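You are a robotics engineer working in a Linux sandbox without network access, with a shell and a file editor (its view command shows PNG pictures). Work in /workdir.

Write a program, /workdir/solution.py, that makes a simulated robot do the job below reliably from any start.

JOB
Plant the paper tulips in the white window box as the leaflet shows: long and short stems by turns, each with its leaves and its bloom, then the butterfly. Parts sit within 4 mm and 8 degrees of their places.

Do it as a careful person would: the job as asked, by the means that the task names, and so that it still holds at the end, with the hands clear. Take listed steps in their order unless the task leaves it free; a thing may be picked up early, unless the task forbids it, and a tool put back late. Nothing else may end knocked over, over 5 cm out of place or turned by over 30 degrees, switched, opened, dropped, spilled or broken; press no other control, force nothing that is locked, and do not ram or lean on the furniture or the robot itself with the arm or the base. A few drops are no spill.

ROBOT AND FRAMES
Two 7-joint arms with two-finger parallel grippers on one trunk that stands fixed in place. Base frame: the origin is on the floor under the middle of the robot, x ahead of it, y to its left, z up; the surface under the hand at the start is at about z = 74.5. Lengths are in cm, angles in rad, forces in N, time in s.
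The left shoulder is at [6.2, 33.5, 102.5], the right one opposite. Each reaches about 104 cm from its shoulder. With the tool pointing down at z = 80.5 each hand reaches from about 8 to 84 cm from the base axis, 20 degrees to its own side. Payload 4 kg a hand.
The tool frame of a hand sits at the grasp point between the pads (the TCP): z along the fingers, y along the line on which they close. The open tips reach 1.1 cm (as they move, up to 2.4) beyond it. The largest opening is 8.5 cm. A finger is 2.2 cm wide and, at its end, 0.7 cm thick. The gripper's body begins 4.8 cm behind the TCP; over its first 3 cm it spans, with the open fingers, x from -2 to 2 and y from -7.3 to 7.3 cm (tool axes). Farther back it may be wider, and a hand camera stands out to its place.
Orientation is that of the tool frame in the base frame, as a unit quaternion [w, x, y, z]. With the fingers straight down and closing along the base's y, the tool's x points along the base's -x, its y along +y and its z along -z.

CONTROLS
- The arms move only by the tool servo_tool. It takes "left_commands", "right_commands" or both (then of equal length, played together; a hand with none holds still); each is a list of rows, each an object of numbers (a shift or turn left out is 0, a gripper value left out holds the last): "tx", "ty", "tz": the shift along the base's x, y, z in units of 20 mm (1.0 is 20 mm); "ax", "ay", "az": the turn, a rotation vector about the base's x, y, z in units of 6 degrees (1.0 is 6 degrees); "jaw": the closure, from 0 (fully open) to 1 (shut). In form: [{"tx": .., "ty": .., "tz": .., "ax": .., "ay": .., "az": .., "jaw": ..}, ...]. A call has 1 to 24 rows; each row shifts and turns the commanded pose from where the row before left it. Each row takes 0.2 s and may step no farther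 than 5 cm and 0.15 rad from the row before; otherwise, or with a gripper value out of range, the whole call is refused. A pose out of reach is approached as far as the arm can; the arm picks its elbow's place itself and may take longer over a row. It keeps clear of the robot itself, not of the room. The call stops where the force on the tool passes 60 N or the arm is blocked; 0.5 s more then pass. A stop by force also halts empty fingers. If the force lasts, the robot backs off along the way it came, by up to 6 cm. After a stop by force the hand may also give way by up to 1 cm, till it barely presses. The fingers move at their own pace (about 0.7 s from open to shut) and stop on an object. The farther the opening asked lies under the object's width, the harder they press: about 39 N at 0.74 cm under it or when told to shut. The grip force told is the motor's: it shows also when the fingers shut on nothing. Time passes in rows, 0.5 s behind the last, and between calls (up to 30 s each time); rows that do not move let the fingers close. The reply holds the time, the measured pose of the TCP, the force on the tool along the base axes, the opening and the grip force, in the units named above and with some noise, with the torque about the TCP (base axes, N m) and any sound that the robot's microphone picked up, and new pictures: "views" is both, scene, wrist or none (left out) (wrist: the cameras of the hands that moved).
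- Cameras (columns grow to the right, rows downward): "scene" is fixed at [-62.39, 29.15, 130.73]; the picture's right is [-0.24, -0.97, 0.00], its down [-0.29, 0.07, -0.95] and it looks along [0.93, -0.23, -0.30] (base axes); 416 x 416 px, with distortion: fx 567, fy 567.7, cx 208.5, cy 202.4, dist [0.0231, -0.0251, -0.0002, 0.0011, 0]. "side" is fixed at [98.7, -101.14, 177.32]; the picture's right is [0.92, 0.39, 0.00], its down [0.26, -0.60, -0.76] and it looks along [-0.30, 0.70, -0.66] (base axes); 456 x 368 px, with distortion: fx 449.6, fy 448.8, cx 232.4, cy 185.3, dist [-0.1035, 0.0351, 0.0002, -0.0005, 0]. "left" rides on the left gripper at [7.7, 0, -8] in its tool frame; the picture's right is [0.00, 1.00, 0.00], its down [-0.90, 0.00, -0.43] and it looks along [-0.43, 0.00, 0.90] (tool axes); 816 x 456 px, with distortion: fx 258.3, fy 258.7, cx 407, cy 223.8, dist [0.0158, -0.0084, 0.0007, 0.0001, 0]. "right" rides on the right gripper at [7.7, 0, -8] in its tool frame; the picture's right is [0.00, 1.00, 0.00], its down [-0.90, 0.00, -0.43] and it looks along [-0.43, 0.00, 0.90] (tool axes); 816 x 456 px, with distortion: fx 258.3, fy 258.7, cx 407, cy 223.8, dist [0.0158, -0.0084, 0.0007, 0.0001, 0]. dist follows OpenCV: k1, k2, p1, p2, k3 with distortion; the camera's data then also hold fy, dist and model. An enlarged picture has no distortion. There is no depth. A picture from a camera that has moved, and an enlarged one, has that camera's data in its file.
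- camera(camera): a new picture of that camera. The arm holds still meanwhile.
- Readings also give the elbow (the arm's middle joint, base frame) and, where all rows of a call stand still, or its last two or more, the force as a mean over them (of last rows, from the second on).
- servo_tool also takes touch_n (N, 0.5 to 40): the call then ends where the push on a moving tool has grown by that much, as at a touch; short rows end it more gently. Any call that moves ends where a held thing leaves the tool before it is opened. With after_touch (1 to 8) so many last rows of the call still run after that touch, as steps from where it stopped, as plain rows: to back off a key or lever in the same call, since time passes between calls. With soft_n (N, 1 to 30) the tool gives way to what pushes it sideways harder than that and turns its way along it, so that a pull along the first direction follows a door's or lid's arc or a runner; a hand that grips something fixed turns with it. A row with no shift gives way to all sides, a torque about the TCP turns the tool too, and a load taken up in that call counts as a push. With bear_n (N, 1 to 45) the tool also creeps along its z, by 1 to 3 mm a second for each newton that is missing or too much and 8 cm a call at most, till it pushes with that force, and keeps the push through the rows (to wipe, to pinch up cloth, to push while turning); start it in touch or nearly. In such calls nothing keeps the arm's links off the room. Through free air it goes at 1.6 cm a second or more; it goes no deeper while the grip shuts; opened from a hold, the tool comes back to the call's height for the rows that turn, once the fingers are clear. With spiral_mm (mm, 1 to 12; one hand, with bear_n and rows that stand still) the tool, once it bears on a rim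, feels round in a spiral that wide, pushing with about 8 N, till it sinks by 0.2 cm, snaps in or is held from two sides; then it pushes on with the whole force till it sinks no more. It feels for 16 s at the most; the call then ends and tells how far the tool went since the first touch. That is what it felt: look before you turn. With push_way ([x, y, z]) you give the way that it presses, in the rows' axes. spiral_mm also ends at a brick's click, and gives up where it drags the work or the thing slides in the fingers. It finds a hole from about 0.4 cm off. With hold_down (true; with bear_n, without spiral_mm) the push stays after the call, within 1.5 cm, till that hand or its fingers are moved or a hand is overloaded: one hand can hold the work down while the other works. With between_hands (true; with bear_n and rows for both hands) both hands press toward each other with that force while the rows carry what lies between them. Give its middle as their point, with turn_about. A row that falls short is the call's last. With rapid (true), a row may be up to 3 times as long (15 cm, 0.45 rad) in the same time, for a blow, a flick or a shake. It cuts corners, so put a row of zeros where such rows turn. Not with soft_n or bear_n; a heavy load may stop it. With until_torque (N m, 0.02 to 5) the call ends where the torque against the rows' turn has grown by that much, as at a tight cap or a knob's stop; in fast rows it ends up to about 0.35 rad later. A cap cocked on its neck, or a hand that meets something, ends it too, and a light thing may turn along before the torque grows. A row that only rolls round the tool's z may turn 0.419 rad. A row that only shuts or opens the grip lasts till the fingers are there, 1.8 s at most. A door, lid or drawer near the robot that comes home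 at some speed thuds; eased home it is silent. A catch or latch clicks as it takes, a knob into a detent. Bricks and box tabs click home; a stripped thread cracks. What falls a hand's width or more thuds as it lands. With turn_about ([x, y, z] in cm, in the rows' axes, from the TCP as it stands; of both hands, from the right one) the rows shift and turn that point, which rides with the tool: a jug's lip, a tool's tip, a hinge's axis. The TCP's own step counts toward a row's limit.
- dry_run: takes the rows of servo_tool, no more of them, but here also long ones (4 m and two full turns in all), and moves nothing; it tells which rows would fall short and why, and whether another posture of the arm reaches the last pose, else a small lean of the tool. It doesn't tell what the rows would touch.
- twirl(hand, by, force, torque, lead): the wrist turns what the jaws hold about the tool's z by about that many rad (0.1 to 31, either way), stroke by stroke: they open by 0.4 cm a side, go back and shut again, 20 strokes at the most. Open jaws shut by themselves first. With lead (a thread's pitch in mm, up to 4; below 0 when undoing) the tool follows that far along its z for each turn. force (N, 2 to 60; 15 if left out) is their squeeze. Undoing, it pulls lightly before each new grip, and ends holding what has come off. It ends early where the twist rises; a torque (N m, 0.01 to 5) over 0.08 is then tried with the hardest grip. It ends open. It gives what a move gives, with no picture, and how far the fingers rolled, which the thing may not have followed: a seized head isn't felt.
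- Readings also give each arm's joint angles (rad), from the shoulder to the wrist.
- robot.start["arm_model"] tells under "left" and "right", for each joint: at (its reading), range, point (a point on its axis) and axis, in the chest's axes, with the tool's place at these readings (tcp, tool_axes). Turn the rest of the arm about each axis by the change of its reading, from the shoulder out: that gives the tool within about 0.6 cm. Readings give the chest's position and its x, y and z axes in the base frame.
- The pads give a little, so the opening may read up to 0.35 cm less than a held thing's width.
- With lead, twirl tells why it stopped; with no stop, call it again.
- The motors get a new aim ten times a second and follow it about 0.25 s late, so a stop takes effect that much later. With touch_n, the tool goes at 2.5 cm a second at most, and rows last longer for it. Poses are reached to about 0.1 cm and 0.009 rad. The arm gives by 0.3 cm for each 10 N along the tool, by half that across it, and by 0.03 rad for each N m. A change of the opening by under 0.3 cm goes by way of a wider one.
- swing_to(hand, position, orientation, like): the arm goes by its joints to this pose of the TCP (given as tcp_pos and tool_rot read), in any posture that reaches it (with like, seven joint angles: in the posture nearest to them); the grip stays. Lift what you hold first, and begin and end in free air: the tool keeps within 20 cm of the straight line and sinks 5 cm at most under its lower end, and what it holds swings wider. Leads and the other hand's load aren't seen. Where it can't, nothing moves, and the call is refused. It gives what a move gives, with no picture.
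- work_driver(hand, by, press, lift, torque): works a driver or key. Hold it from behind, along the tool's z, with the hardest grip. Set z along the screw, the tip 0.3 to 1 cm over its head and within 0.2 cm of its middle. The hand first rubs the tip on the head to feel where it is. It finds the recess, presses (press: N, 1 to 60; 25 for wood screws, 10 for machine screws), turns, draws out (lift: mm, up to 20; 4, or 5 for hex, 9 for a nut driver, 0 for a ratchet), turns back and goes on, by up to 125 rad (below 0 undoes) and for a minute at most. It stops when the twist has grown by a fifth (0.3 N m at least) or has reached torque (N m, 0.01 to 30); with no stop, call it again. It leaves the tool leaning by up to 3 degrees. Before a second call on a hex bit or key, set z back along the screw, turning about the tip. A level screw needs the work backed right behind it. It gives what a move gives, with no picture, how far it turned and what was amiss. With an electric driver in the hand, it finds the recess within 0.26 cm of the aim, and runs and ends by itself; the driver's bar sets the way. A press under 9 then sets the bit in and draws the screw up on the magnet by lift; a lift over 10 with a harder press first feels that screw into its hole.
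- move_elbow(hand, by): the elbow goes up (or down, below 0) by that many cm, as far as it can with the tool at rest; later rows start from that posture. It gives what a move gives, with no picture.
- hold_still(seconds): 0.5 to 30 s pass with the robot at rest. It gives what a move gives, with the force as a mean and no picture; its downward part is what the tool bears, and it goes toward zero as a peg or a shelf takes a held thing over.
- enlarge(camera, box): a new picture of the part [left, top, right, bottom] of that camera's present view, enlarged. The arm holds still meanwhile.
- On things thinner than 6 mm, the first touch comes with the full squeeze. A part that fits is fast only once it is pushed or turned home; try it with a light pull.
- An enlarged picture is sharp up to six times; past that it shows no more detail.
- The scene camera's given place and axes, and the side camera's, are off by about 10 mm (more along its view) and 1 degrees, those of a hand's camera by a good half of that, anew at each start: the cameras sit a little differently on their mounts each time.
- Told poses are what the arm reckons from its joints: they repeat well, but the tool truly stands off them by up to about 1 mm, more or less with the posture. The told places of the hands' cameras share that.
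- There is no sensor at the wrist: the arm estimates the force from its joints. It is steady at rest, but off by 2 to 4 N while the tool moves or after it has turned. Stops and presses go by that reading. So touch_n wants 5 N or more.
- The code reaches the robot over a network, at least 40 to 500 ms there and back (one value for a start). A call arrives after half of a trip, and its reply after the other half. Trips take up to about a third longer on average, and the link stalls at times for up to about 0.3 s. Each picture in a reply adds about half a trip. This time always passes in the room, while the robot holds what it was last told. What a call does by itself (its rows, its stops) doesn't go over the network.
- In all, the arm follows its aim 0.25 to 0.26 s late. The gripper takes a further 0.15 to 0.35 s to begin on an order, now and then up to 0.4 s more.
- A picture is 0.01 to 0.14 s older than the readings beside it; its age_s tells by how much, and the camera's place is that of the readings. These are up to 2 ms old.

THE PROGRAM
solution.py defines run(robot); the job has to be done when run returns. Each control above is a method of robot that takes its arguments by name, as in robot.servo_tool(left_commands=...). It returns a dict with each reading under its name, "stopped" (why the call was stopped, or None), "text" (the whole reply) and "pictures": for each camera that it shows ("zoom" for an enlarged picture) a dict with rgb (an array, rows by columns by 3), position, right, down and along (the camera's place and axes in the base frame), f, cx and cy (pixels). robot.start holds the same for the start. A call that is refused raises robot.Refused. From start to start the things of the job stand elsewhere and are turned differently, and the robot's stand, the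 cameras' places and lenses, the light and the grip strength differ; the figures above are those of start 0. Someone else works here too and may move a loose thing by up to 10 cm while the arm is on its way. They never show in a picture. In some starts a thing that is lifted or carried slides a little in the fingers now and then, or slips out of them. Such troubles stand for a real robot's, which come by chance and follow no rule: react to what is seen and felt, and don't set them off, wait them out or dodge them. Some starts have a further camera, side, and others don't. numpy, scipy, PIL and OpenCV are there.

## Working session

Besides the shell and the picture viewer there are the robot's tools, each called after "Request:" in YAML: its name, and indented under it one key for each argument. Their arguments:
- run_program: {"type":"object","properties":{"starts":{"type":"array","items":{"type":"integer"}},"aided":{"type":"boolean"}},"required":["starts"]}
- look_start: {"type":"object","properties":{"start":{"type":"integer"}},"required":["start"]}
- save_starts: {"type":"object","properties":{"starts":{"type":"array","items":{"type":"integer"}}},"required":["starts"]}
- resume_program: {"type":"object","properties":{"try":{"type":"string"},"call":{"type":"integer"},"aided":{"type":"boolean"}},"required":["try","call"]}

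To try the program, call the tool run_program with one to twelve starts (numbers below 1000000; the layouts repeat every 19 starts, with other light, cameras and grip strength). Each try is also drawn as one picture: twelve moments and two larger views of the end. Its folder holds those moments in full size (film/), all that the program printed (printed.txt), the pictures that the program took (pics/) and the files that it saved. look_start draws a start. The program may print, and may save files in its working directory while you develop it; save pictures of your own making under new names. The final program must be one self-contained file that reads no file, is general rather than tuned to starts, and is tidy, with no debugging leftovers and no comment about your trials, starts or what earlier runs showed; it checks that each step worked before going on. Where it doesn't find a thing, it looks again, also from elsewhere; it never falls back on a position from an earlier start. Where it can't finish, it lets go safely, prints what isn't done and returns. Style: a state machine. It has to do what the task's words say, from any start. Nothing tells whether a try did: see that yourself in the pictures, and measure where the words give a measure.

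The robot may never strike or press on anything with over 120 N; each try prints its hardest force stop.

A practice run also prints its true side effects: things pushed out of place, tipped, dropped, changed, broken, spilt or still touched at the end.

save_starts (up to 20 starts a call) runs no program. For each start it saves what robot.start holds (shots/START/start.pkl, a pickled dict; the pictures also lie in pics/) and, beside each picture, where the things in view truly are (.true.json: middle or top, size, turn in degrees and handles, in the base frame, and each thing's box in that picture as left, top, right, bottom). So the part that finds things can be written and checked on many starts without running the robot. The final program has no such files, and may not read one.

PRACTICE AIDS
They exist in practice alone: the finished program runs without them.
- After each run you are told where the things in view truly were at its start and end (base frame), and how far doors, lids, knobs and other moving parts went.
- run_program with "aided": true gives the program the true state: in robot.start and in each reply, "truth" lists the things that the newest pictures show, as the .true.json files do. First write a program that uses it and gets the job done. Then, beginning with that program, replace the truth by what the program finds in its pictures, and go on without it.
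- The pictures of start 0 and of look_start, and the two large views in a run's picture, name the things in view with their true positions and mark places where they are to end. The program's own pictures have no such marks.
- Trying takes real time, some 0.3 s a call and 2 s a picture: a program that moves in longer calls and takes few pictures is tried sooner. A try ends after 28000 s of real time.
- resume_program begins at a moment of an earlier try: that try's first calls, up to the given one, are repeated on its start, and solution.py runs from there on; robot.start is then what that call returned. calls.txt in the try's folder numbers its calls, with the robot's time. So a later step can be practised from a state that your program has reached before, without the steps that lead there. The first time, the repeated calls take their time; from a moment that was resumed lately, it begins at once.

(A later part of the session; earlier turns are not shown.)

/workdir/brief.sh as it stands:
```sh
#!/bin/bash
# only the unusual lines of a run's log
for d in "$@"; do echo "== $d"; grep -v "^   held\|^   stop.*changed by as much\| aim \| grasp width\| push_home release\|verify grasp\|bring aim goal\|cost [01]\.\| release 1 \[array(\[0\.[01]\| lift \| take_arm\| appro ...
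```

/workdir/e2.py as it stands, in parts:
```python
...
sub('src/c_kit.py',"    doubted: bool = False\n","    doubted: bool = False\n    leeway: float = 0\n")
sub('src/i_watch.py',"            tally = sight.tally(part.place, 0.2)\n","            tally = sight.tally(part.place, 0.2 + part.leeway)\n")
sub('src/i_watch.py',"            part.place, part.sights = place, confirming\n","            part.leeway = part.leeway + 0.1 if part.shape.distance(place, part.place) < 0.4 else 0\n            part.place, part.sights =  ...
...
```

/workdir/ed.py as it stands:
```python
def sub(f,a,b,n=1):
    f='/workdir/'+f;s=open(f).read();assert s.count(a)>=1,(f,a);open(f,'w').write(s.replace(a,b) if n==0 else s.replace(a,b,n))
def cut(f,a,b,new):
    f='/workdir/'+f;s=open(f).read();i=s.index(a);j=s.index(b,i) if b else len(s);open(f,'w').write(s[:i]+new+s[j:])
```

Request:
run_program:
  starts: [1,2,3,5,6,7]
  aided: true

```text
start 1: the program ran to its end; ended at 178 s after 74 calls; force stops 0; side effects: none; picture: runs/016_start1/film.png
truly, at the start (base frame, cm): long paper stem middle [46.1, 14.3, 83.4], turned -45.0 degrees; paper leaf pair middle [76.4, -22.6, 78.9], turned 120.0 degrees; red paper tulip middle [64.5, -16.1, 77.9], turned -45.0 degrees; short paper stem middle [39.1, 7.2, 81.9], turned -45.0 degrees; paper leaf pair middle [91.3, -28.8, 78.9], turned 164.0 degrees; yellow paper tulip middle [44.5, 1.6, 77.9], turned 143.0 degrees; long paper stem middle [49.7, 17.9, 83.4], turned -45.0 degrees; paper leaf pair middle [78.3, 1.3, 78.9], turned -131.0 degrees; pink paper tulip middle [61.5, -21.4, 77.9], turned 99.0 degrees; short paper stem middle [42.6, 10.8, 81.9], turned -45.0 degrees; paper leaf pair middle [86.3, -17.5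, 78.9], turned 149.0 degrees; purple paper tulip middle [55.0, 0.6, 77.9], turned -87.0 degrees; long paper stem middle [53.2, 21.4, 83.4], turned -45.0 degrees; paper leaf pair middle [99.8, -7.2, 78.9], turned 172.0 degrees; orange paper tulip middle [57.9, -14.2, 77.9], turned 161.0 degrees; blue butterfly pick middle [72.1, 7.2, 75.9], turned -158.0 degrees
truly, at the end (base frame, cm): long paper stem middle [46.1, 14.3, 83.4], turned -45.0 degrees; paper leaf pair middle [76.4, -22.6, 78.9], turned 120.0 degrees; red paper tulip middle [64.5, -16.1, 77.9], turned -45.0 degrees; short paper stem middle [39.1, 7.2, 81.9], turned -45.0 degrees; paper leaf pair middle [91.3, -28.8, 78.9], turned 164.0 degrees; yellow paper tulip middle [44.5, 1.6, 77.9], turned 143.0 degrees; long paper stem middle [49.7, 17.9, 83.4], turned -45.0 degrees; paper leaf pair middle [60.3, -5.5, 78.9], turned -77.0 degrees; pink paper tulip middle [61.5, -21.4, 77.9], turned 99.0 degrees; short paper stem middle [42.6, 10.8, 81.9], turned -45.0 degrees; paper leaf pair middle [86.3, -17.5, 78.9], turned 149.0 degrees; purple paper tulip middle [55.0, 0.6, 77.9], turned -87.0 degrees; long paper stem middle [53.2, 21.4, 83.4], turned -45.0 degrees; paper leaf pair middle [99.8, -7.2, 78.9], turned 172.0 degrees; orange paper tulip middle [57.9, -14.2, 77.9], turned 161.0 degrees; blue butterfly pick middle [72.1, 7.2, 75.9], turned -158.0 degrees
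^^^^^^^^^^^^^^^^^^^
  File "solution.py", line 1842, in <genexpr>
    guided = scene.mouth(part, former) is not None and sum(t.confirms - t.refutes for t in tallies) >= 0
                                                           ~~~~~~~~~~~^~~~~~~~~~~
TypeError: numpy boolean subtract, the `-` operator, is not supported, use the bitwise_xor, the `^` operator, or the logical_xor function instead.

start 2: the program ran to its end; ended at 758 s after 387 calls; force stops 0; side effects: none; picture: runs/016_start2/film.png
truly, at the start (base frame, cm): long paper stem middle [42.6, 17.9, 83.4], turned -45.0 degrees; paper leaf pair middle [84.1, -31.7, 78.0], turned -46.0 degrees; red paper tulip middle [58.5, -16.2, 77.9], turned -176.0 degrees; short paper stem middle [35.5, 10.8, 81.9], turned -45.0 degrees; paper leaf pair middle [73.3, -29.7, 78.9], turned 47.0 degrees; yellow paper tulip middle [53.1, 5.0, 77.9], turned -73.0 degrees; long paper stem middle [46.1, 21.4, 83.4], turned -45.0 degrees; paper leaf pair middle [90.7, -22.6, 78.9], turned 69.0 degrees; pink paper tulip middle [67.2, -22.8, 77.9], turned -83.0 degrees; short paper stem middle [39.1, 14.3, 81.9], turned -45.0 degrees; paper leaf pair middle [73.3, -16.3, 78.9], turned 67.0 degrees; purple paper tulip middle [49.3, -4.9, 77.9], turned -68.0 degrees; long paper stem middle [49.7, 24.9, 83.4], turned -45.0 degrees; paper leaf pair middle [91.8, -13.0, 78.9], turned -62.0 degrees; orange paper tulip middle [62.7, -8.3, 77.9], turned 29.0 degrees; blue butterfly pick middle [52.6, 36.5, 75.8], turned -123.0 degrees
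truly, at the end (base frame, cm): long paper stem middle [72.7, -3.0, 84.4], turned -48.0 degrees; paper leaf pair middle [68.7, 0.9, 83.4], turned -45.0 degrees; red paper tulip middle [57.1, 12.6, 92.9], turned 135.0 degrees; short paper stem middle [61.0, 8.6, 82.9], turned -52.0 degrees; paper leaf pair middle [72.6, -3.0, 83.4], turned 134.0 degrees; yellow paper tulip middle [61.0, 8.6, 89.9], turned -45.0 degrees; long paper stem middle [57.1, 12.6, 84.4], turned -40.0 degrees; paper leaf pair middle [64.9, 4.8, 83.4], turned 135.0 degrees; pink paper tulip middle [64.9, 4.8, 92.9], turned -135.0 degrees; short paper stem middle [68.8, 0.9, 82.9], turned -47.0 degrees; paper leaf pair middle [61.0, 8.7, 83.4], turned 135.0 degrees; purple paper tulip middle [68.8, 0.9, 89.9], turned -45.0 degrees; long paper stem middle [64.9, 4.8, 84.4], turned -35.0 degrees; paper leaf pair middle [57.1, 12.6, 83.4], turned -45.0 degrees; orange paper tulip middle [72.6, -3.0, 92.9], turned -46.0 degrees; blue butterfly pick middle [52.6, 36.6, 75.8], turned -123.0 degrees
^^^^^^^^^^^^^^^^^^^
  File "solution.py", line 1842, in <genexpr>
    guided = scene.mouth(part, former) is not None and sum(t.confirms - t.refutes for t in tallies) >= 0
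                                                           ~~~~~~~~~~~^~~~~~~~~~~
TypeError: numpy boolean subtract, the `-` operator, is not supported, use the bitwise_xor, the `^` operator, or the logical_xor function instead.

start 3: the program ran to its end; ended at 790 s after 386 calls; force stops 0; side effects: none; picture: runs/016_start3/film.png
truly, at the start (base frame, cm): long paper stem middle [57.8, 12.5, 83.4], turned -90.0 degrees; paper leaf pair middle [56.7, -41.0, 78.9], turned -178.0 degrees; red paper tulip middle [53.3, -23.1, 77.9], turned -71.0 degrees; short paper stem middle [47.7, 12.5, 81.9], turned -90.0 degrees; paper leaf pair middle [64.8, -35.4, 78.9], turned 101.0 degrees; yellow paper tulip middle [54.6, 3.8, 77.9], turned 155.0 degrees; long paper stem middle [62.7, 12.5, 83.4], turned -90.0 degrees; paper leaf pair middle [42.5, -49.0, 78.9], turned -167.0 degrees; pink paper tulip middle [43.5, -30.1, 77.9], turned -76.0 degrees; short paper stem middle [52.7, 12.5, 81.9], turned -90.0 degrees; paper leaf pair middle [42.9, -17.1, 78.9], turned 20.0 degrees; purple paper tulip middle [52.5, -7.6, 77.9], turned 134.0 degrees; long paper stem middle [67.7, 12.5, 83.4], turned -90.0 degrees; paper leaf pair middle [68.5, -47.2, 78.9], turned -19.0 degrees; orange paper tulip middle [54.9, -14.9, 77.9], turned -166.0 degrees; blue butterfly pick middle [56.4, 16.5, 75.9], turned 94.0 degrees
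truly, at the end (base frame, cm): long paper stem middle [64.3, -12.5, 84.4], turned -99.0 degrees; paper leaf pair middle [64.2, -7.0, 83.4], turned 89.0 degrees; red paper tulip middle [64.2, -1.5, 92.9], turned 0.0 degrees; short paper stem middle [64.2, -7.0, 82.9], turned -96.0 degrees; paper leaf pair middle [64.2, -23.5, 83.4], turned 90.0 degrees; yellow paper tulip middle [64.2, -7.0, 89.9], turned -180.0 degrees; long paper stem middle [64.2, -1.5, 84.4], turned -85.0 degrees; paper leaf pair middle [64.2, -18.0, 83.4], turned 88.0 degrees; pink paper tulip middle [64.3, -12.5, 92.9], turned -90.0 degrees; short paper stem middle [64.2, -18.0, 82.9], turned -77.0 degrees; paper leaf pair middle [64.3, -1.5, 83.4], turned 92.0 degrees; purple paper tulip middle [64.3, -18.0, 89.9], turned 90.0 degrees; long paper stem middle [64.2, -23.5, 84.4], turned -89.0 degrees; paper leaf pair middle [64.2, -12.5, 83.4], turned -90.0 degrees; orange paper tulip middle [64.3, -23.5, 92.9], turned -90.0 degrees; blue butterfly pick middle [56.4, 16.5, 75.9], turned 94.0 degrees
^^^^^^^^^^^^^^^^^^^
  File "solution.py", line 1842, in <genexpr>
    guided = scene.mouth(part, former) is not None and sum(t.confirms - t.refutes for t in tallies) >= 0
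                                                           ~~~~~~~~~~~^~~~~~~~~~~
TypeError: numpy boolean subtract, the `-` operator, is not supported, use the bitwise_xor, the `^` operator, or the logical_xor function instead.

start 5: the program ran to its end; ended at 1803 s after 728 calls; force stops 0; side effects: leaves is still touched; picture: runs/016_start5/film.png
truly, at the start (base frame, cm): long paper stem middle [46.1, 7.2, 83.4], turned -45.0 degrees; paper leaf pair middle [79.3, -37.1, 78.9], turned 128.0 degrees; red paper tulip middle [64.5, -23.2, 77.9], turned -45.0 degrees; short paper stem middle [39.1, 0.2, 81.9], turned -45.0 degrees; paper leaf pair middle [73.0, -34.1, 78.9], turned -42.0 degrees; yellow paper tulip middle [43.1, -6.9, 77.9], turned -82.0 degrees; long paper stem middle [49.7, 10.8, 83.4], turned -45.0 degrees; paper leaf pair middle [90.2, -31.3, 78.9], turned 166.0 degrees; pink paper tulip middle [65.8, -32.7, 77.9], turned 24.0 degrees; short paper stem middle [42.6, 3.7, 81.9], turned -45.0 degrees; paper leaf pair middle [102.5, -19.5, 78.9], turned 82.0 degrees; purple paper tulip middle [57.0, -12.2, 77.9], turned 0.0 degrees; long paper stem middle [53.2, 14.3, 83.4], turned -45.0 degrees; paper leaf pair middle [70.9, -19.9, 78.9], turned -134.0 degrees; orange paper tulip middle [55.4, -22.3, 77.9], turned 149.0 degrees; blue butterfly pick middle [42.7, 11.1, 75.9], turned -50.0 degrees
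truly, at the end (base frame, cm): long paper stem middle [68.4, -5.8, 84.4], turned -52.0 degrees; paper leaf pair middle [64.5, -2.0, 83.4], turned 134.0 degrees; red paper tulip middle [64.5, -23.2, 77.9], turned -45.0 degrees; short paper stem middle [72.3, -9.7, 82.9], turned -48.0 degrees; paper leaf pair middle [60.7, 2.0, 84.1], turned 135.0 degrees; yellow paper tulip middle [43.1, -6.9, 77.9], turned -82.0 degrees; long paper stem middle [60.6, 2.0, 84.4], turned -56.0 degrees; paper leaf pair middle [72.4, -9.7, 83.4], turned 134.0 degrees; pink paper tulip middle [65.8, -32.7, 77.9], turned 24.0 degrees; short paper stem middle [64.5, -1.9, 82.9], turned -45.0 degrees; paper leaf pair middle [68.2, 4.3, 76.6], turned -46.0 degrees; purple paper tulip middle [57.0, -12.2, 77.9], turned 0.0 degrees; long paper stem middle [76.1, -13.6, 84.4], turned -33.0 degrees; paper leaf pair middle [68.4, -5.8, 83.4], turned -45.0 degrees; orange paper tulip middle [55.4, -22.3, 77.9], turned 149.0 degrees; blue butterfly pick middle [42.7, 11.1, 75.9], turned -50.0 degrees
y", line 736, in play
    self.read(self.robot.servo_tool(**{f"{self.side}_commands": rows[first:first + 24]}, **options))
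              ~~~~~~~~~~~~~~~~~~~~~^^^^^^^^^^^^^^^^^^^^^^^^^^^^^^^^^^^^^^^^^^^^^^^^^^^^^^^^^^^^^^^^
  File "solution.py", line 2304, in f
    if s.t>LIMIT: raise RuntimeError('dev time limit')
                  ^^^^^^^^^^^^^^^^^^^^^^^^^^^^^^^^^^^^
RuntimeError: dev time limit

start 6: the program ran to its end; ended at 875 s after 432 calls; force stops 0; side effects: none; picture: runs/016_start6/film.png
truly, at the start (base frame, cm): long paper stem middle [46.1, 7.2, 83.4], turned -45.0 degrees; paper leaf pair middle [73.4, -41.0, 78.9], turned 55.0 degrees; red paper tulip middle [68.0, -23.5, 77.9], turned -87.0 degrees; short paper stem middle [39.1, 0.2, 81.9], turned -45.0 degrees; paper leaf pair middle [88.1, -37.9, 78.9], turned 26.0 degrees; yellow paper tulip middle [46.5, -8.1, 77.9], turned 110.0 degrees; long paper stem middle [49.7, 10.8, 83.4], turned -45.0 degrees; paper leaf pair middle [75.4, -28.9, 78.9], turned 164.0 degrees; pink paper tulip middle [70.0, -33.7, 77.9], turned -63.0 degrees; short paper stem middle [42.6, 3.7, 81.9], turned -45.0 degrees; paper leaf pair middle [82.6, -47.4, 78.0], turned -38.0 degrees; purple paper tulip middle [56.0, -6.9, 77.9], turned -27.0 degrees; long paper stem middle [53.2, 14.3, 83.4], turned -45.0 degrees; paper leaf pair middle [63.5, -14.4, 78.9], turned 21.0 degrees; orange paper tulip middle [56.5, -23.3, 77.9], turned 156.0 degrees; blue butterfly pick middle [42.9, 11.6, 75.9], turned 125.0 degrees
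truly, at the end (base frame, cm): long paper stem middle [68.4, -5.8, 84.4], turned -50.0 degrees; paper leaf pair middle [72.3, -9.7, 83.4], turned 136.0 degrees; red paper tulip middle [60.7, 1.9, 92.9], turned -135.0 degrees; short paper stem middle [64.5, -2.0, 82.9], turned -35.0 degrees; paper leaf pair middle [76.2, -13.6, 83.4], turned 135.0 degrees; yellow paper tulip middle [64.6, -2.0, 89.9], turned 135.0 degrees; long paper stem middle [60.6, 1.9, 84.4], turned -34.0 degrees; paper leaf pair middle [68.4, -5.8, 83.4], turned 135.0 degrees; pink paper tulip middle [68.4, -5.9, 92.9], turned -45.0 degrees; short paper stem middle [72.3, -9.7, 82.9], turned -52.0 degrees; paper leaf pair middle [60.6, 2.0, 83.4], turned -45.0 degrees; purple paper tulip middle [72.3, -9.7, 89.9], turned -45.0 degrees; long paper stem middle [76.2, -13.7, 84.4], turned -39.0 degrees; paper leaf pair middle [64.5, -1.9, 83.4], turned -45.0 degrees; orange paper tulip middle [76.2, -13.6, 92.9], turned 135.0 degrees; blue butterfly pick middle [42.9, 11.6, 75.9], turned 125.0 degrees
^^^^^^^^^^^^^^^^^^^
  File "solution.py", line 1842, in <genexpr>
    guided = scene.mouth(part, former) is not None and sum(t.confirms - t.refutes for t in tallies) >= 0
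                                                           ~~~~~~~~~~~^~~~~~~~~~~
TypeError: numpy boolean subtract, the `-` operator, is not supported, use the bitwise_xor, the `^` operator, or the logical_xor function instead.

start 7: the program ran to its end; ended at 978 s after 498 calls; force stops 0; side effects: none; picture: runs/016_start7/film.png
truly, at the start (base frame, cm): long paper stem middle [49.7, -3.4, 83.4], turned -45.0 degrees; paper leaf pair middle [81.4, -54.8, 78.9], turned 153.0 degrees; red paper tulip middle [60.2, -35.5, 77.9], turned -38.0 degrees; short paper stem middle [42.6, -10.4, 81.9], turned -45.0 degrees; paper leaf pair middle [89.0, -46.7, 78.9], turned 31.0 degrees; yellow paper tulip middle [49.3, -13.5, 77.9], turned -131.0 degrees; long paper stem middle [53.2, 0.2, 83.4], turned -45.0 degrees; paper leaf pair middle [76.0, -47.2, 78.9], turned 25.0 degrees; pink paper tulip middle [76.7, -33.5, 77.9], turned -51.0 degrees; short paper stem middle [46.1, -6.9, 81.9], turned -45.0 degrees; paper leaf pair middle [102.0, -27.2, 78.9], turned -130.0 degrees; purple paper tulip middle [58.2, -17.3, 77.9], turned 151.0 degrees; long paper stem middle [56.7, 3.7, 83.4], turned -45.0 degrees; paper leaf pair middle [105.9, -36.1, 78.9], turned -60.0 degrees; orange paper tulip middle [63.1, -28.8, 77.9], turned -45.0 degrees; blue butterfly pick middle [49.1, 7.1, 75.5], turned -69.0 degrees
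truly, at the end (base frame, cm): long paper stem middle [71.9, -16.5, 84.4], turned -48.0 degrees; paper leaf pair middle [71.9, -16.5, 83.4], turned 134.0 degrees; red paper tulip middle [64.2, -8.7, 92.9], turned -135.0 degrees; short paper stem middle [68.0, -12.6, 82.9], turned -52.0 degrees; paper leaf pair middle [64.2, -8.7, 83.4], turned 135.0 degrees; yellow paper tulip middle [68.0, -12.5, 89.9], turned -136.0 degrees; long paper stem middle [64.2, -8.7, 84.4], turned -44.0 degrees; paper leaf pair middle [68.0, -12.6, 83.4], turned 135.0 degrees; pink paper tulip middle [72.0, -16.5, 92.9], turned -135.0 degrees; short paper stem middle [75.8, -20.3, 82.9], turned -39.0 degrees; paper leaf pair middle [75.9, -20.3, 83.4], turned -43.0 degrees; purple paper tulip middle [75.8, -20.3, 89.9], turned 135.0 degrees; long paper stem middle [79.7, -24.2, 84.4], turned -48.0 degrees; paper leaf pair middle [79.7, -24.2, 83.4], turned -44.0 degrees; orange paper tulip middle [79.7, -24.2, 92.9], turned -45.0 degrees; blue butterfly pick middle [83.4, -28.6, 82.3], turned -44.0 degrees
The window box is planted.
```

```bash
cd /workdir; python - <<'E'
from ed import *
sub('src/i_watch.py','sum(t.confirms - t.refutes for t in tallies) >= 0','sum(t.confirms for t in tallies) >= sum(t.refutes for t in tallies)')
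E
sed -n '/choose leaf/,$p' runs/016_start5/log.txt | cut -c1-160 | head -130
```

```text
138 345s choose leaf pair [ 34.2 -16.7   2.8] cost 0.5 right w 2.55 tilt 42 az 92 
139 350s verify grasp err [-0.    0.04  0.08] tilt 0.2/0 yaw -42/-42.0 
140 357s grasp width 2.55 
   held 147 85/1 0.98 foot [-0.    0.03 -0.01] rot [-0.1 -0.1 -0.1] err [ 0.   -0.05 -0.06] tilt 0.3/0 yaw -42/-42.0
147 366s bring aim goal tilt 42 az 90 
   held 150 84/1 0.98 foot [-0.03  0.05 -0.02] rot [-0.2 -0.2 -0.3] err [ 0.02  0.05 -0.03] tilt 0.7/1 yaw -45/-45.0
148 367s aim mouth [ 0.    0.   12.51] 
152 382s push_home release left [0.03 0.   0.01] f [-0.9 -0.6 -0.5] 
155 386s release 1 [array([0.01, 0.06])] err [0.03 0.06 0.02] tilt 0.0/0 yaw -45/-45.0 
158 386s choose leaf pair [ 40.8 -14.4   2.8] cost 0.7 right w 2.55 tilt 55 az 83 
161 397s verify grasp err [-0.02 -0.04  0.06] tilt 0.1/0 yaw 128/128.0 
162 404s grasp width 2.55 
   held 169 79/2 0.98 foot [0.02 0.02 0.  ] rot [-0.2  0.  -0.3] err [-0.01 -0.05  0.02] tilt 0.5/1 yaw 129/128.0
169 416s bring aim goal tilt 55 az 89 
   held 174 74/2 0.95 foot [0.02 0.04 0.01] rot [-0.3 -0.1 -0.5] err [0.08 0.   0.04] tilt 0.7/1 yaw 135/135.0
172 418s aim mouth [0.   0.   9.48] 
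177 432s push_home release left [ 0.01 -0.03  0.01] f [ 0.5  0.  -0.3] 
180 436s release 1 [array([0.01, 0.36])] err [0.02 0.07 0.03] tilt 0.0/0 yaw 135/134.0 
183 436s choose leaf pair [22.7 -8.1  2.8] cost 1.3 right w 2.55 tilt 41 az 1 
184 442s verify grasp err [0.03 0.   0.06] tilt 0.1/0 yaw -134/-134.0 
185 450s grasp width 2.55 
   held 193 84/2 0.98 foot [0.02 0.01 0.02] rot [-0.3 -0.  -0.2] err [-0.07 -0.05 -0.02] tilt 0.6/1 yaw -134/-134.0
193 466s bring aim goal tilt 42 az 89 
   held 198 84/1 0.98 foot [-0.02 -0.05 -0.  ] rot [-0.4 -0.2 -0.3] err [ 0.08  0.01 -0.06] tilt 0.6/1 yaw -45/-45.0
196 467s aim mouth [ 0.    0.   12.52] 
201 483s push_home release left [ 0.    0.07 -0.06] f [ 0.5 -0.3  0. ] 
204 487s release 1 [array([0.06, 0.04])] err [ 0.01 -0.01 -0.05] tilt 0.0/0 yaw -45/-45.0 
207 487s choose leaf pair [44.8 14.4  2.8] cost 2.4 right w 2.55 tilt 54 az 50 
208 493s verify grasp err [ 0.04 -0.01  0.05] tilt 0.1/0 yaw -98/82.0 
209 500s grasp width 2.52 
   held 216 76/2 0.95 foot [ 0.   -0.02 -0.  ] rot [-0.2 -0.1  0.1] err [ 0.06 -0.06  0.03] tilt 0.4/0 yaw -98/82.0
   refused 218 swing_to it found no way there; nothing moved
   refused 219 swing_to it found no way there; nothing moved
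   refused 221 swing_to it found no way there; nothing moved
   refused 223 swing_to it found no way there; nothing moved
   refused 225 swing_to it found no way there; nothing moved
   stop 229 the held thing left the tool; the comman [ 72.04   0.28 132.52] [ 3.3 -0.3 -0.5]
   sound 229 ['heard: thud, thud']
216 535s bring SETBACK stopped on the way (stopped (right hand): the held thing left the tool; the commanded pose is now the measured one)
PRINT bring: stopped on the way (stopped (right hand): the held thing left the tool; the commanded pose is now the measured one)
232 540s choose -> inspect [('leaf pair', array([ 8.3, 10.7, 56.8]))] 
232 559s inspect missing ['leaf pair'] cpu 9
242 559s choose -> hunt [] 
242 599s hunt missing [] cpu 10
253 599s choose leaf pair [44.4 -2.6  2.8] cost 6.9 right w 0.7 tilt 36 az 63 cpu 26
254 633s verify grasp err [-0.04 -0.03  0.1 ] tilt 0.1/0 yaw -14/166.0 
255 641s grasp width 0.75 
   held 262 66/5 0.79 foot [ 0.01 -0.03  0.03] rot [ 0.   0.1 -0.2] err [ 0.03  0.07 -0.01] tilt 0.2/2 yaw -12/167.0
262 650s bring aim stage [14.  -9.5  0. ] up 1.00 tilt 35 az 57 
   held 265 57/1 0.72 foot [-0.03  0.05  0.02] rot [-0.5 -0.1 -1. ] err [ 0.04  0.05 -0.01] tilt 1.0/2 yaw -18/162.0
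267 660s release 1 [] err [-0.   -0.03  0.02] tilt 0.0/0 yaw -20/160.0 
270 660s choose leaf pair [14.  -9.6  2.8] cost 0.8 right w 2.55 tilt 41 az 115 
271 666s verify grasp err [-0.   -0.02  0.  ] tilt 0.0/0 yaw -20/160.0 
272 674s grasp width 2.55 
   held 279 47/1 0.53 foot [ 0.05 -0.   -0.03] rot [-0.9  0.5 -2.1] err [-0.13 -0.   -0.03] tilt 0.8/0 yaw -18/160.0
279 681s bring aim goal tilt 41 az 90 
   held 282 73/10 0.94 foot [ 0.03 -0.02  0.  ] rot [-0.9  0.6 -2.4] err [-0.12  0.09  0.01] tilt 1.3/0 yaw -42/135.0
280 682s aim mouth [0.   0.   9.49] 
284 696s push_home release left [ 0.03  0.03 -0.  ] f [ 0.3 -0.2  1.5] 
287 700s release 1 [array([0.  , 0.33])] err [-0.1  -0.    0.01] tilt 0.0/0 yaw -45/134.0 
290 700s choose leaf pair [0.  0.  7.3] cost 5.1 right w 2.55 tilt 55 az 90 CLEAR cpu 21
293 732s verify grasp err [0.03 0.06 0.04] tilt 0.0/0 yaw -45/-45.0 
294 739s grasp width 2.55 
   held 302 62/4 0.81 foot [-0.04 -0.06 -0.  ] rot [ 0.3 -0.2  0.3] err [-0.04  0.02 -0.02] tilt 0.5/0 yaw -44/-44.0
302 754s bring aim stage [ 34.  -10.5   0. ] up 1.00 tilt 55 az 55 
   held 305 77/2 0.98 foot [-0.01  0.01 -0.  ] rot [ 0.2 -0.4  0.3] err [ 0.   -0.03  0.05] tilt 0.4/0 yaw -78/-79.0
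307 765s release 1 [] err [-0.01  0.02  0.03] tilt 0.0/0 yaw -79/-79.0 
310 765s choose leaf pair [ 34.  -10.5   2.8] cost 0.6 right w 2.55 tilt 54 az 56 
311 767s verify grasp err [0.   0.03 0.04] tilt 0.1/0 yaw -79/-79.0 
312 774s grasp width 2.55 
   held 319 77/3 0.99 foot [-0.03 -0.07 -0.04] rot [ 0.1 -0.1  0.2] err [ 0.01  0.01 -0.05] tilt 0.6/0 yaw -79/-79.0
319 783s bring aim goal tilt 54 az 89 
   held 322 66/2 0.84 foot [-0.01 -0.06 -0.  ] rot [ 0.  -0.2  0.4] err [0.06 0.08 0.  ] tilt 0.3/0 yaw -45/-45.0
320 784s aim mouth [ 0.    0.   12.51] 
327 802s push_home release left [ 0.02  0.04 -0.01] f [-0.3  1.   0.8] 
330 807s release 1 [array([0.01, 0.21])] err [0.03 0.06 0.01] tilt 0.0/0 yaw -45/-45.0 
333 807s choose leaf pair [0.  0.  7.3] cost 5.2 right w 2.55 tilt 55 az 90 CLEAR cpu 22
334 831s verify grasp err [0.03 0.06 0.1 ] tilt 0.0/0 yaw -44/-45.0 
335 838s grasp width 2.55 
   held 343 63/3 0.81 foot [-0.07 -0.04 -0.02] rot [ 0.2 -0.3  0.2] err [-0.04  0.07 -0.02] tilt 0.6/0 yaw -43/-43.0
343 853s bring aim stage [ 34.  -10.5   0. ] up 1.00 tilt 55 az 54 
   held 346 79/0 0.98 foot [-0.07  0.01 -0.04] rot [ 0.3 -0.4  0.2] err [-0.01 -0.    0.04] tilt 0.2/0 yaw -78/-78.0
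348 864s release 1 [] err [-0.02  0.04  0.03] tilt 0.1/0 yaw -79/-79.0 
351 864s choose leaf pair [ 34.  -10.5   2.8] cost 0.6 right w 2.55 tilt 54 az 56 
352 866s verify grasp err [-0.03  0.04  0.04] tilt 0.1/0 yaw -79/-79.0 
353 874s grasp width 2.55 
   held 360 78/2 0.99 foot [ 0.01 -0.09 -0.02] rot [0.5 0.1 0.6] err [ 0.01 -0.04  0.02] tilt 1.3/1 yaw -79/-79.0
360 882s bring aim goal tilt 54 az 90 
   held 363 67/4 0.89 foot [ 0.01 -0.09  0.01] rot [0.3 0.  0.7] err [ 0.06 -0.01 -0.04] tilt 0.5/1 yaw -45/-45.0
361 883s aim mouth [ 0.    0.   12.51] 
366 899s push_home release left [-0.04 -0.04 -0.04] f [0.3 1.  0.7] 
369 904s release 1 [array([0.04, 0.24])] err [ 0.13  0.06 -0.03] tilt 0.0/0 yaw -45/-45.0 
372 904s choose leaf pair [0.  0.  7.2] cost 5.2 right w 2.55 tilt 55 az 90 CLEAR cpu 21
373 926s verify grasp err [0.13 0.06 0.03] tilt 0.0/0 yaw -44/-45.0 
374 933s grasp width 2.55 
   held 382 66/3 0.84 foot [-0.01 -0.07  0.01] rot [ 0.1 -0.2  0.2] err [ 0.05  0.   -0.05] tilt 0.3/0 yaw -44/-45.0
382 948s bring aim stage [ 34.  -10.5   0. ] up 1.00 tilt 55 az 56 
   held 385 77/1 0.97 foot [-0.04  0.01 -0.03] rot [ 0.2 -0.4  0.1] err [ 0.02 -0.04 -0.01] tilt 0.4/0 yaw -79/-79.0
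387 959s release 1 [] err [0.04 0.02 0.04] tilt 0.0/0 yaw -78/-78.0 
390 959s choose leaf pair [ 33.9 -10.6   2.8] cost 0.6 right w 2.55 tilt 54 az 56 
391 961s verify grasp err [ 0.05 -0.    0.04] tilt 0.1/0 yaw -78/-78.0 
392 968s grasp width 2.55 
   held 399 77/2 0.98 foot [-0.   -0.08  0.  ] rot [ 0.4 -0.1  0.7] err [0.02 0.02 0.03] tilt 1.3/1 yaw -79/-79.0
399 977s bring aim goal tilt 55 az 90 
   held 402 69/3 0.90 foot [-0.   -0.11  0.01] rot [ 0.3 -0.1  0.6] err [ 0.03  0.04 -0.03] tilt 0.6/1 yaw -45/-45.0
400 978s aim mouth [ 0.    0.   12.51] 
404 993s push_home release left [0.03 0.06 0.  ] f [ 0.6 -0.1  0.1] 
407 997s release 1 [array([0.  , 0.31])] err [ 0.03 -0.04  0.02] tilt 0.0/0 yaw -45/-45.0 
410 997s choose leaf pair [0.  0.  7.3] cost 5.2 right w 2.55 tilt 55 az 90 CLEAR cpu 20
411 1019s verify grasp err [ 0.03 -0.04  0.1 ] tilt 0.0/0 yaw -45/-45.0 
412 1026s grasp width 2.55 
   held 420 63/3 0.82 foot [-0.07 -0.04 -0.02] rot [ 0.3 -0.4  0.2] err [0.02 0.08 0.05] tilt 0.7/0 yaw -43/-44.0
420 1041s bring aim stage [ 34.  -10.5   0. ] up 1.00 tilt 55 az 54 
   held 423 77/1 0.97 foot [-0.08 -0.   -0.04] rot [ 0.3 -0.6  0.1] err [ 0.03 -0.05  0.05] tilt 0.4/0 yaw -78/-78.0
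425 1051s release 1 [] err [0.06 0.02 0.04] tilt 0.0/0 yaw -78/-79.0 
428 1051s choose leaf pair [ 34.  -10.5   2.8] cost 0.6 right w 2.55 tilt 54 az 56 
429 1054s verify grasp err [0.06 0.01 0.05] tilt 0.1/0 yaw -79/-79.0 
430 1061s grasp width 2.55 
   held 437 77/2 0.98 foot [-0.02 -0.02 -0.02] rot [ 0.2 -0.   0.2] err [ 0.07 -0.01  0.06] tilt 0.6/0 yaw -79/-79.0
437 1070s bring aim goal tilt 55 az 89 
   held 440 69/2 0.88 foot [-0.03 -0.06 -0.01] rot [ 0.3 -0.3  0.3] err [-0.01  0.06  0.05] tilt 0.6/1 yaw -45/-45.0
438 1071s aim mouth [ 0.   -0.   12.51] 
446 1090s push_home release left [-0.07  0.03 -0.01] f [ 0.  -0.8  1.1] 
449 1095s release 1 [array([0.01, 0.16])] err [0.13 0.06 0.01] tilt 0.0/0 yaw -45/-45.0 
452 1095s choose leaf pair [0.  0.  7.3] cost 5.2 right w 2.55 tilt 55 az 90 CLEAR cpu 21
453 1118s verify grasp err [0.13 0.06 0.05] tilt 0.0/0 yaw -45/-45.0 
454 1125s grasp width 2.55 
   held 462 61/7 0.83 foot [-0.08 -0.24 -0.06] rot [ 4.6  0.3 -2.2] err [ 0.02  0.05 -0.08] tilt 1.0/1 yaw -38/-38.0
462 1140s bring aim stage [ 34.  -10.5   0. ] up 1.00 tilt 54 az 54 
   held 465 76/2 0.99 foot [-0.1  -0.22 -0.11] rot [ 4.7 -0.2 -2.3] err [ 0.08  0.05 -0.06] tilt 0.7/0 yaw -73/-73.0
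```

```bash
cd /workdir; W=160 ./brief.sh runs/016_start{1,2,3,6,7} | grep -v "^ *File\|^    \|Trace\|PRINT"
```

```text
== runs/016_start1
5 60s survey missing [] kit [60.58  8.98 75.45] -45.05 cam [-0.22  0.19 -0.31] [ 0.2  -0.09  0.22] cpu 48
31 60s choose leaf pair [17.9  7.1  2.8] cost 6.5 right w 0.7 tilt 25 az 40 CLEAR cpu 19
45 114s release 1 [] err [-0.04 -0.04  0.05] tilt 0.0/0 yaw 103/-77.0 
48 114s choose butterfly [8.4 7.2 0.7] cost 16.3 left w 0.8 tilt 13 az -23 CLEAR cpu 6
66 166s verify choose err [-0.04 -0.08  0.11] tilt 82.8/85 yaw 21/-158.0 
67 166s choose -> inspect [('long stem', array([-14. ,  -6.5,   8. ])), ('short stem', array([-14. , -16.5,   6.5])), ('short stem', array([-14. , -11.5,   6.5]
TypeError: numpy boolean subtract, the `-` operator, is not supported, use the bitwise_xor, the `^` operator, or the logical_xor function instead.

== runs/016_start2
5 71s survey missing [] kit [57.06 12.58 75.4 ] -45.00 cam [ 0.47  0.29 -0.44] [ 0.51 -0.03  0.39] cpu 48
178 368s release 1 [array([0.  , 0.16])] err [ 0.05 -0.11  0.  ] tilt 0.0/0 yaw -45/135.0 
359 670s choose butterfly [-21.1  13.5   0.6] cost 14.0 left w 0.8 tilt 16 az -1 cpu 16
379 746s verify choose err [ 0.01 -0.13  0.07] tilt 86.3/86 yaw 56/-123.0 
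380 746s choose -> inspect [('leaf pair', array([16.5,  0. ,  7.3])), ('leaf pair', array([11. ,  0. ,  7.2])), ('leaf pair', array([-0. , -0. ,  7.2])), ('leaf
TypeError: numpy boolean subtract, the `-` operator, is not supported, use the bitwise_xor, the `^` operator, or the logical_xor function instead.

== runs/016_start3
5 76s survey missing [] kit [64.26 -1.45 75.41] -89.99 cam [-0.   -0.2   0.73] [ 0.38  0.73 -0.23] cpu 46
54 140s release 1 [array([0., 0.])] err [0.06 0.05 0.01] tilt 0.0/0 yaw -89/-86.0 
121 258s release 1 [array([0., 0.])] err [0.06 0.05 0.02] tilt 0.0/0 yaw -90/-96.0 
232 478s choose leaf pair [33.9  0.6  2.8] cost 2.5 right w 2.55 tilt 41 az 100 
312 628s release 1 [array([0.  , 0.15])] err [0.06 0.05 0.01] tilt 0.0/0 yaw -180/0.0 
360 705s choose butterfly [-18.1  -6.8   0.7] cost 16.0 left w 0.8 tilt 19 az -41 cpu 17
378 778s verify choose err [0.06 0.01 0.04] tilt 84.3/85 yaw -86/94.0 
379 778s choose -> inspect [('leaf pair', array([16.5, -0. ,  7.3])), ('leaf pair', array([-0. , -0. ,  7.3])), ('leaf pair', array([22. , -0. ,  7.3])), ('leaf
TypeError: numpy boolean subtract, the `-` operator, is not supported, use the bitwise_xor, the `^` operator, or the logical_xor function instead.

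== runs/016_start6
   refused 30 swing_to it found no way there; nothing moved
   refused 31 swing_to it found no way there; nothing moved
   refused 33 swing_to it found no way there; nothing moved
   refused 35 swing_to it found no way there; nothing moved
5 105s survey SETBACK too few views of the holes
53 178s survey missing [] kit [60.82  1.9  75.6 ] -44.95 cam [-0.19  0.59  1.67] [ 0.12  0.21 -0.1 ] cpu 50
266 552s choose leaf pair [47.7 -8.8  2.7] cost 2.6 right w 2.55 tilt 41 az -6 
334 663s choose -> inspect [('butterfly', array([-19.3,  -4.7,   0.6]))] 
334 678s inspect missing [] 
408 790s choose butterfly [-19.3  -4.6   0.9] cost 13.3 left w 0.8 tilt 13 az -99 cpu 20
423 858s verify choose err [0.1  0.03 0.37] tilt 83.9/85 yaw -55/125.0 
424 858s choose -> inspect [('leaf pair', array([0. , 0. , 7.2])), ('leaf pair', array([11. , -0. ,  7.3])), ('leaf pair', array([22. ,  0. ,  7.3])), ('leaf pa
TypeError: numpy boolean subtract, the `-` operator, is not supported, use the bitwise_xor, the `^` operator, or the logical_xor function instead.

== runs/016_start7
5 69s survey missing [] kit [64.23 -8.64 75.39] -44.99 cam [-0.17 -0.36  1.19] [0.63 0.4  0.48] cpu 56
90 193s release 1 [array([0., 0.])] err [ 0.09  0.01 -0.01] tilt 0.0/0 yaw -45/-48.0 
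   stop 99 the held thing left the tool; the comman [46.18 -6.91 92.71] [ 0.8 -1.2  0.1]
102 209s choose -> inspect [('short stem', array([-14. , -11.6,  11.1]))] 
102 231s inspect missing [] 
   refused 188 swing_to it found no way there; nothing moved
   refused 189 swing_to it found no way there; nothing moved
206 393s choose leaf pair [ 44.8 -20.5   2.8] cost 6.8 right w 0.7 tilt 26 az 72 cpu 24
223 448s release 1 [] err [-0.01  0.07 -0.01] tilt 0.1/0 yaw -19/161.0 
250 485s choose leaf pair [39.8 13.7  2.8] cost 7.8 right w 0.7 tilt 62 az 83 cpu 22
266 544s release 1 [] err [ 0.19  0.02 -0.04] tilt 0.2/0 yaw 42/-139.0 
   refused 280 swing_to it found no way there; nothing moved
   refused 281 swing_to it found no way there; nothing moved
   refused 283 swing_to it found no way there; nothing moved
   refused 285 swing_to it found no way there; nothing moved
   refused 288 swing_to it found no way there; nothing moved
302 601s choose leaf pair [48.9 10.2  2.8] cost 7.6 right w 2.55 tilt 67 az 61 cpu 22
319 659s release 1 [] err [0.04 0.02 0.02] tilt 0.0/0 yaw -48/-48.0 
449 870s choose butterfly [-22.3  -0.5   0.4] cost 9.8 right w 0.8 tilt 38 az 67 cpu 16
465 920s release 1 [] err [0.09 0.01 0.  ] tilt 3.0/2 yaw 43/-135.0 
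494 968s choose -> finish [] 
```

```bash
cd /workdir; grep -m3 -A1 "swing_to" runs/016_start5/calls.txt | cut -c1-400; sed -n '216,230p' runs/016_start5/calls.txt | cut -c1-250; sed -n 60,139p src/b_robot.py
```

```text
18 53.3 s swing_to
19 55.0 s servo_tool
--
160 395.1 s swing_to
161 397.0 s servo_tool
--
171 414.5 s swing_to
172 416.4 s servo_tool
216 504.5 s enlarge
217 507.4 s servo_tool
218 510.0 s servo_tool
219 513.2 s servo_tool
220 516.7 s servo_tool
221 523.1 s swing_to
222 527.6 s swing_to
223 532.3 s swing_to
224 535.2 s swing_to
225 536.7 s servo_tool
226 538.4 s servo_tool
227 539.9 s servo_tool
228 541.0 s servo_tool
229 543.3 s servo_tool
230 543.7 s enlarge
        angle = joints[i] * JOINT_SENSE[side][i]
        c, s = np.cos(angle), np.sin(angle)
        joint_axes[i], joint_points[i] = axes[:, 2 - i % 2] * JOINT_SENSE[side][i], place
        axes = axes @ ([[c, 0, s], [0, 1, 0], [-s, 0, c]] if i % 2 else [[c, -s, 0], [s, c, 0], [0, 0, 1]])
        place = place + axes @ (0, hand * aside, onward)
    return pose(place, axes * (-1, -1, 1)), joint_axes, joint_points


def joint_room(joints):
    return np.minimum(joints - JOINT_LOW, JOINT_HIGH - joints)


def joint_strain(joints):
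    """How awkward a posture is."""
    near_limit = (np.maximum(0.45 - joint_room(joints), 0) ** 2).sum(-1)
    return 8 * near_limit + (joints ** 2 * (0.12, 0, 0.12, 0, 0.1, 0, 0.06)).sum(-1)


def all_postures(side, tools):
    """Joint angles, their cost and the elbow's place, by tool pose, branch of the wrist and swivel of the elbow."""
    def dot(a, b):
        return (a * b).sum(-1)

    def spin(angle, a, b):
        return np.cos(angle)[..., None] * a + np.sin(angle)[..., None] * b

    wrist = (backed(tools, HAND_LENGTH)[:, :3, 3] - SHOULDERS[side])[:, None]
    span, way = length(wrist), unit(wrist)
    along = (UPPER_ARM ** 2 - FOREARM ** 2 + span ** 2) / (2 * span)
    across = np.sqrt(np.maximum(UPPER_ARM ** 2 - along ** 2, 0))
    up = unit(Z - way * way[..., 2:])
    elbow = way * along[..., None] + across[..., None] * spin(ELBOW_SWIVELS, up, np.cross(way, up))
    upper, fore = unit(elbow), unit(wrist - elbow)
    q1, q2 = np.arctan2(upper[..., 1], upper[..., 0]), np.arccos(upper[..., 2])
    y2 = spin(q1, Y, -X)
    x2 = np.cross(y2, upper)
    q3, q4 = np.arctan2(dot(fore, y2), dot(fore, x2)), np.arccos(np.clip(dot(fore, upper), -1, 1))
    y4 = spin(q3, y2, -x2)
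    tool_x, tool_y, tool_z = (tools[:, None, :3, i] for i in range(3))
    q5 = np.arctan2(dot(tool_z, y4), dot(tool_z, np.cross(y4, fore)))
    q6 = np.arccos(np.clip(dot(tool_z, fore), -1, 1))
    q7 = np.arctan2(-dot(tool_y, fore), dot(tool_x, fore))
    back = np.abs(q1) + np.abs(q3) > np.pi
    shoulder = [q1 + np.pi * back, np.where(back, -q2, q2), q3 + np.pi * back, q4]
    branches = [np.stack(shoulder + hand, -1) for hand in ([q5, q6, q7], [q5 + np.pi, -q6, q7 + np.pi])]
    joints = ((np.stack(branches, 1) + np.pi) % (2 * np.pi) - np.pi) * JOINT_SENSE[side]
    cost = np.where(joint_room(joints).min(-1) > 0.1, joint_strain(joints) + ELBOW_SWIVELS ** 2, np.inf)
    by_other_arm = wrist[:, 0, 1] * np.sign(SHOULDERS[side][1]) < -62
    cost[(span[:, 0] > UPPER_ARM + FOREARM - 0.3) | (wrist[:, 0, 0] < 12) | by_other_arm] = np.inf
    return joints, cost, elbow + SHOULDERS[side]


def best_postures(side, tools):
    """The cost of the best posture for each tool pose, and its elbow's place."""
    _, cost, elbows = all_postures(side, tools)
    return cost.min((1, 2)), elbows[np.arange(len(tools)), cost.min(1).argmin(1)]


def follow(side, joints, path):
    """Joint angles and elbow places as the servo follows a path, as far as it can."""
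    track, elbows = [], []
    least_room = np.minimum(joint_room(joints) - 0.03, 0.06)
    joints = np.maximum(joints, JOINT_LOW + (0, 0, 0, 0.15, 0, 0, 0))
    for goal in path:
        before = joints
        for _ in range(12):
            tool, axes, points = arm_frames(side, joints)
            error = np.r_[(goal[:3, 3] - tool[:3, 3]) / 100, rotation_between(tool, goal)]
            if length(error * (5, 5, 5, 1, 1, 1)) < (0.003 if track else 0.02):
                break
            jacobian = np.vstack([np.cross(axes, tool[:3, 3] - points).T / 100, axes.T])
            step = jacobian.T @ np.linalg.solve(jacobian @ jacobian.T + 1e-5 * np.eye(6), error)
            joints = joints + step / max(1, np.abs(step).max() / 0.2)
        else:
            break
        if np.abs(joints - before).max() > 0.6 or (joint_room(joints) < least_room).any():
            break
        track.append(joints)
        elbows.append(points[3])
    return np.reshape(track, (-1, 7)), np.reshape(elbows, (-1, 3))
```

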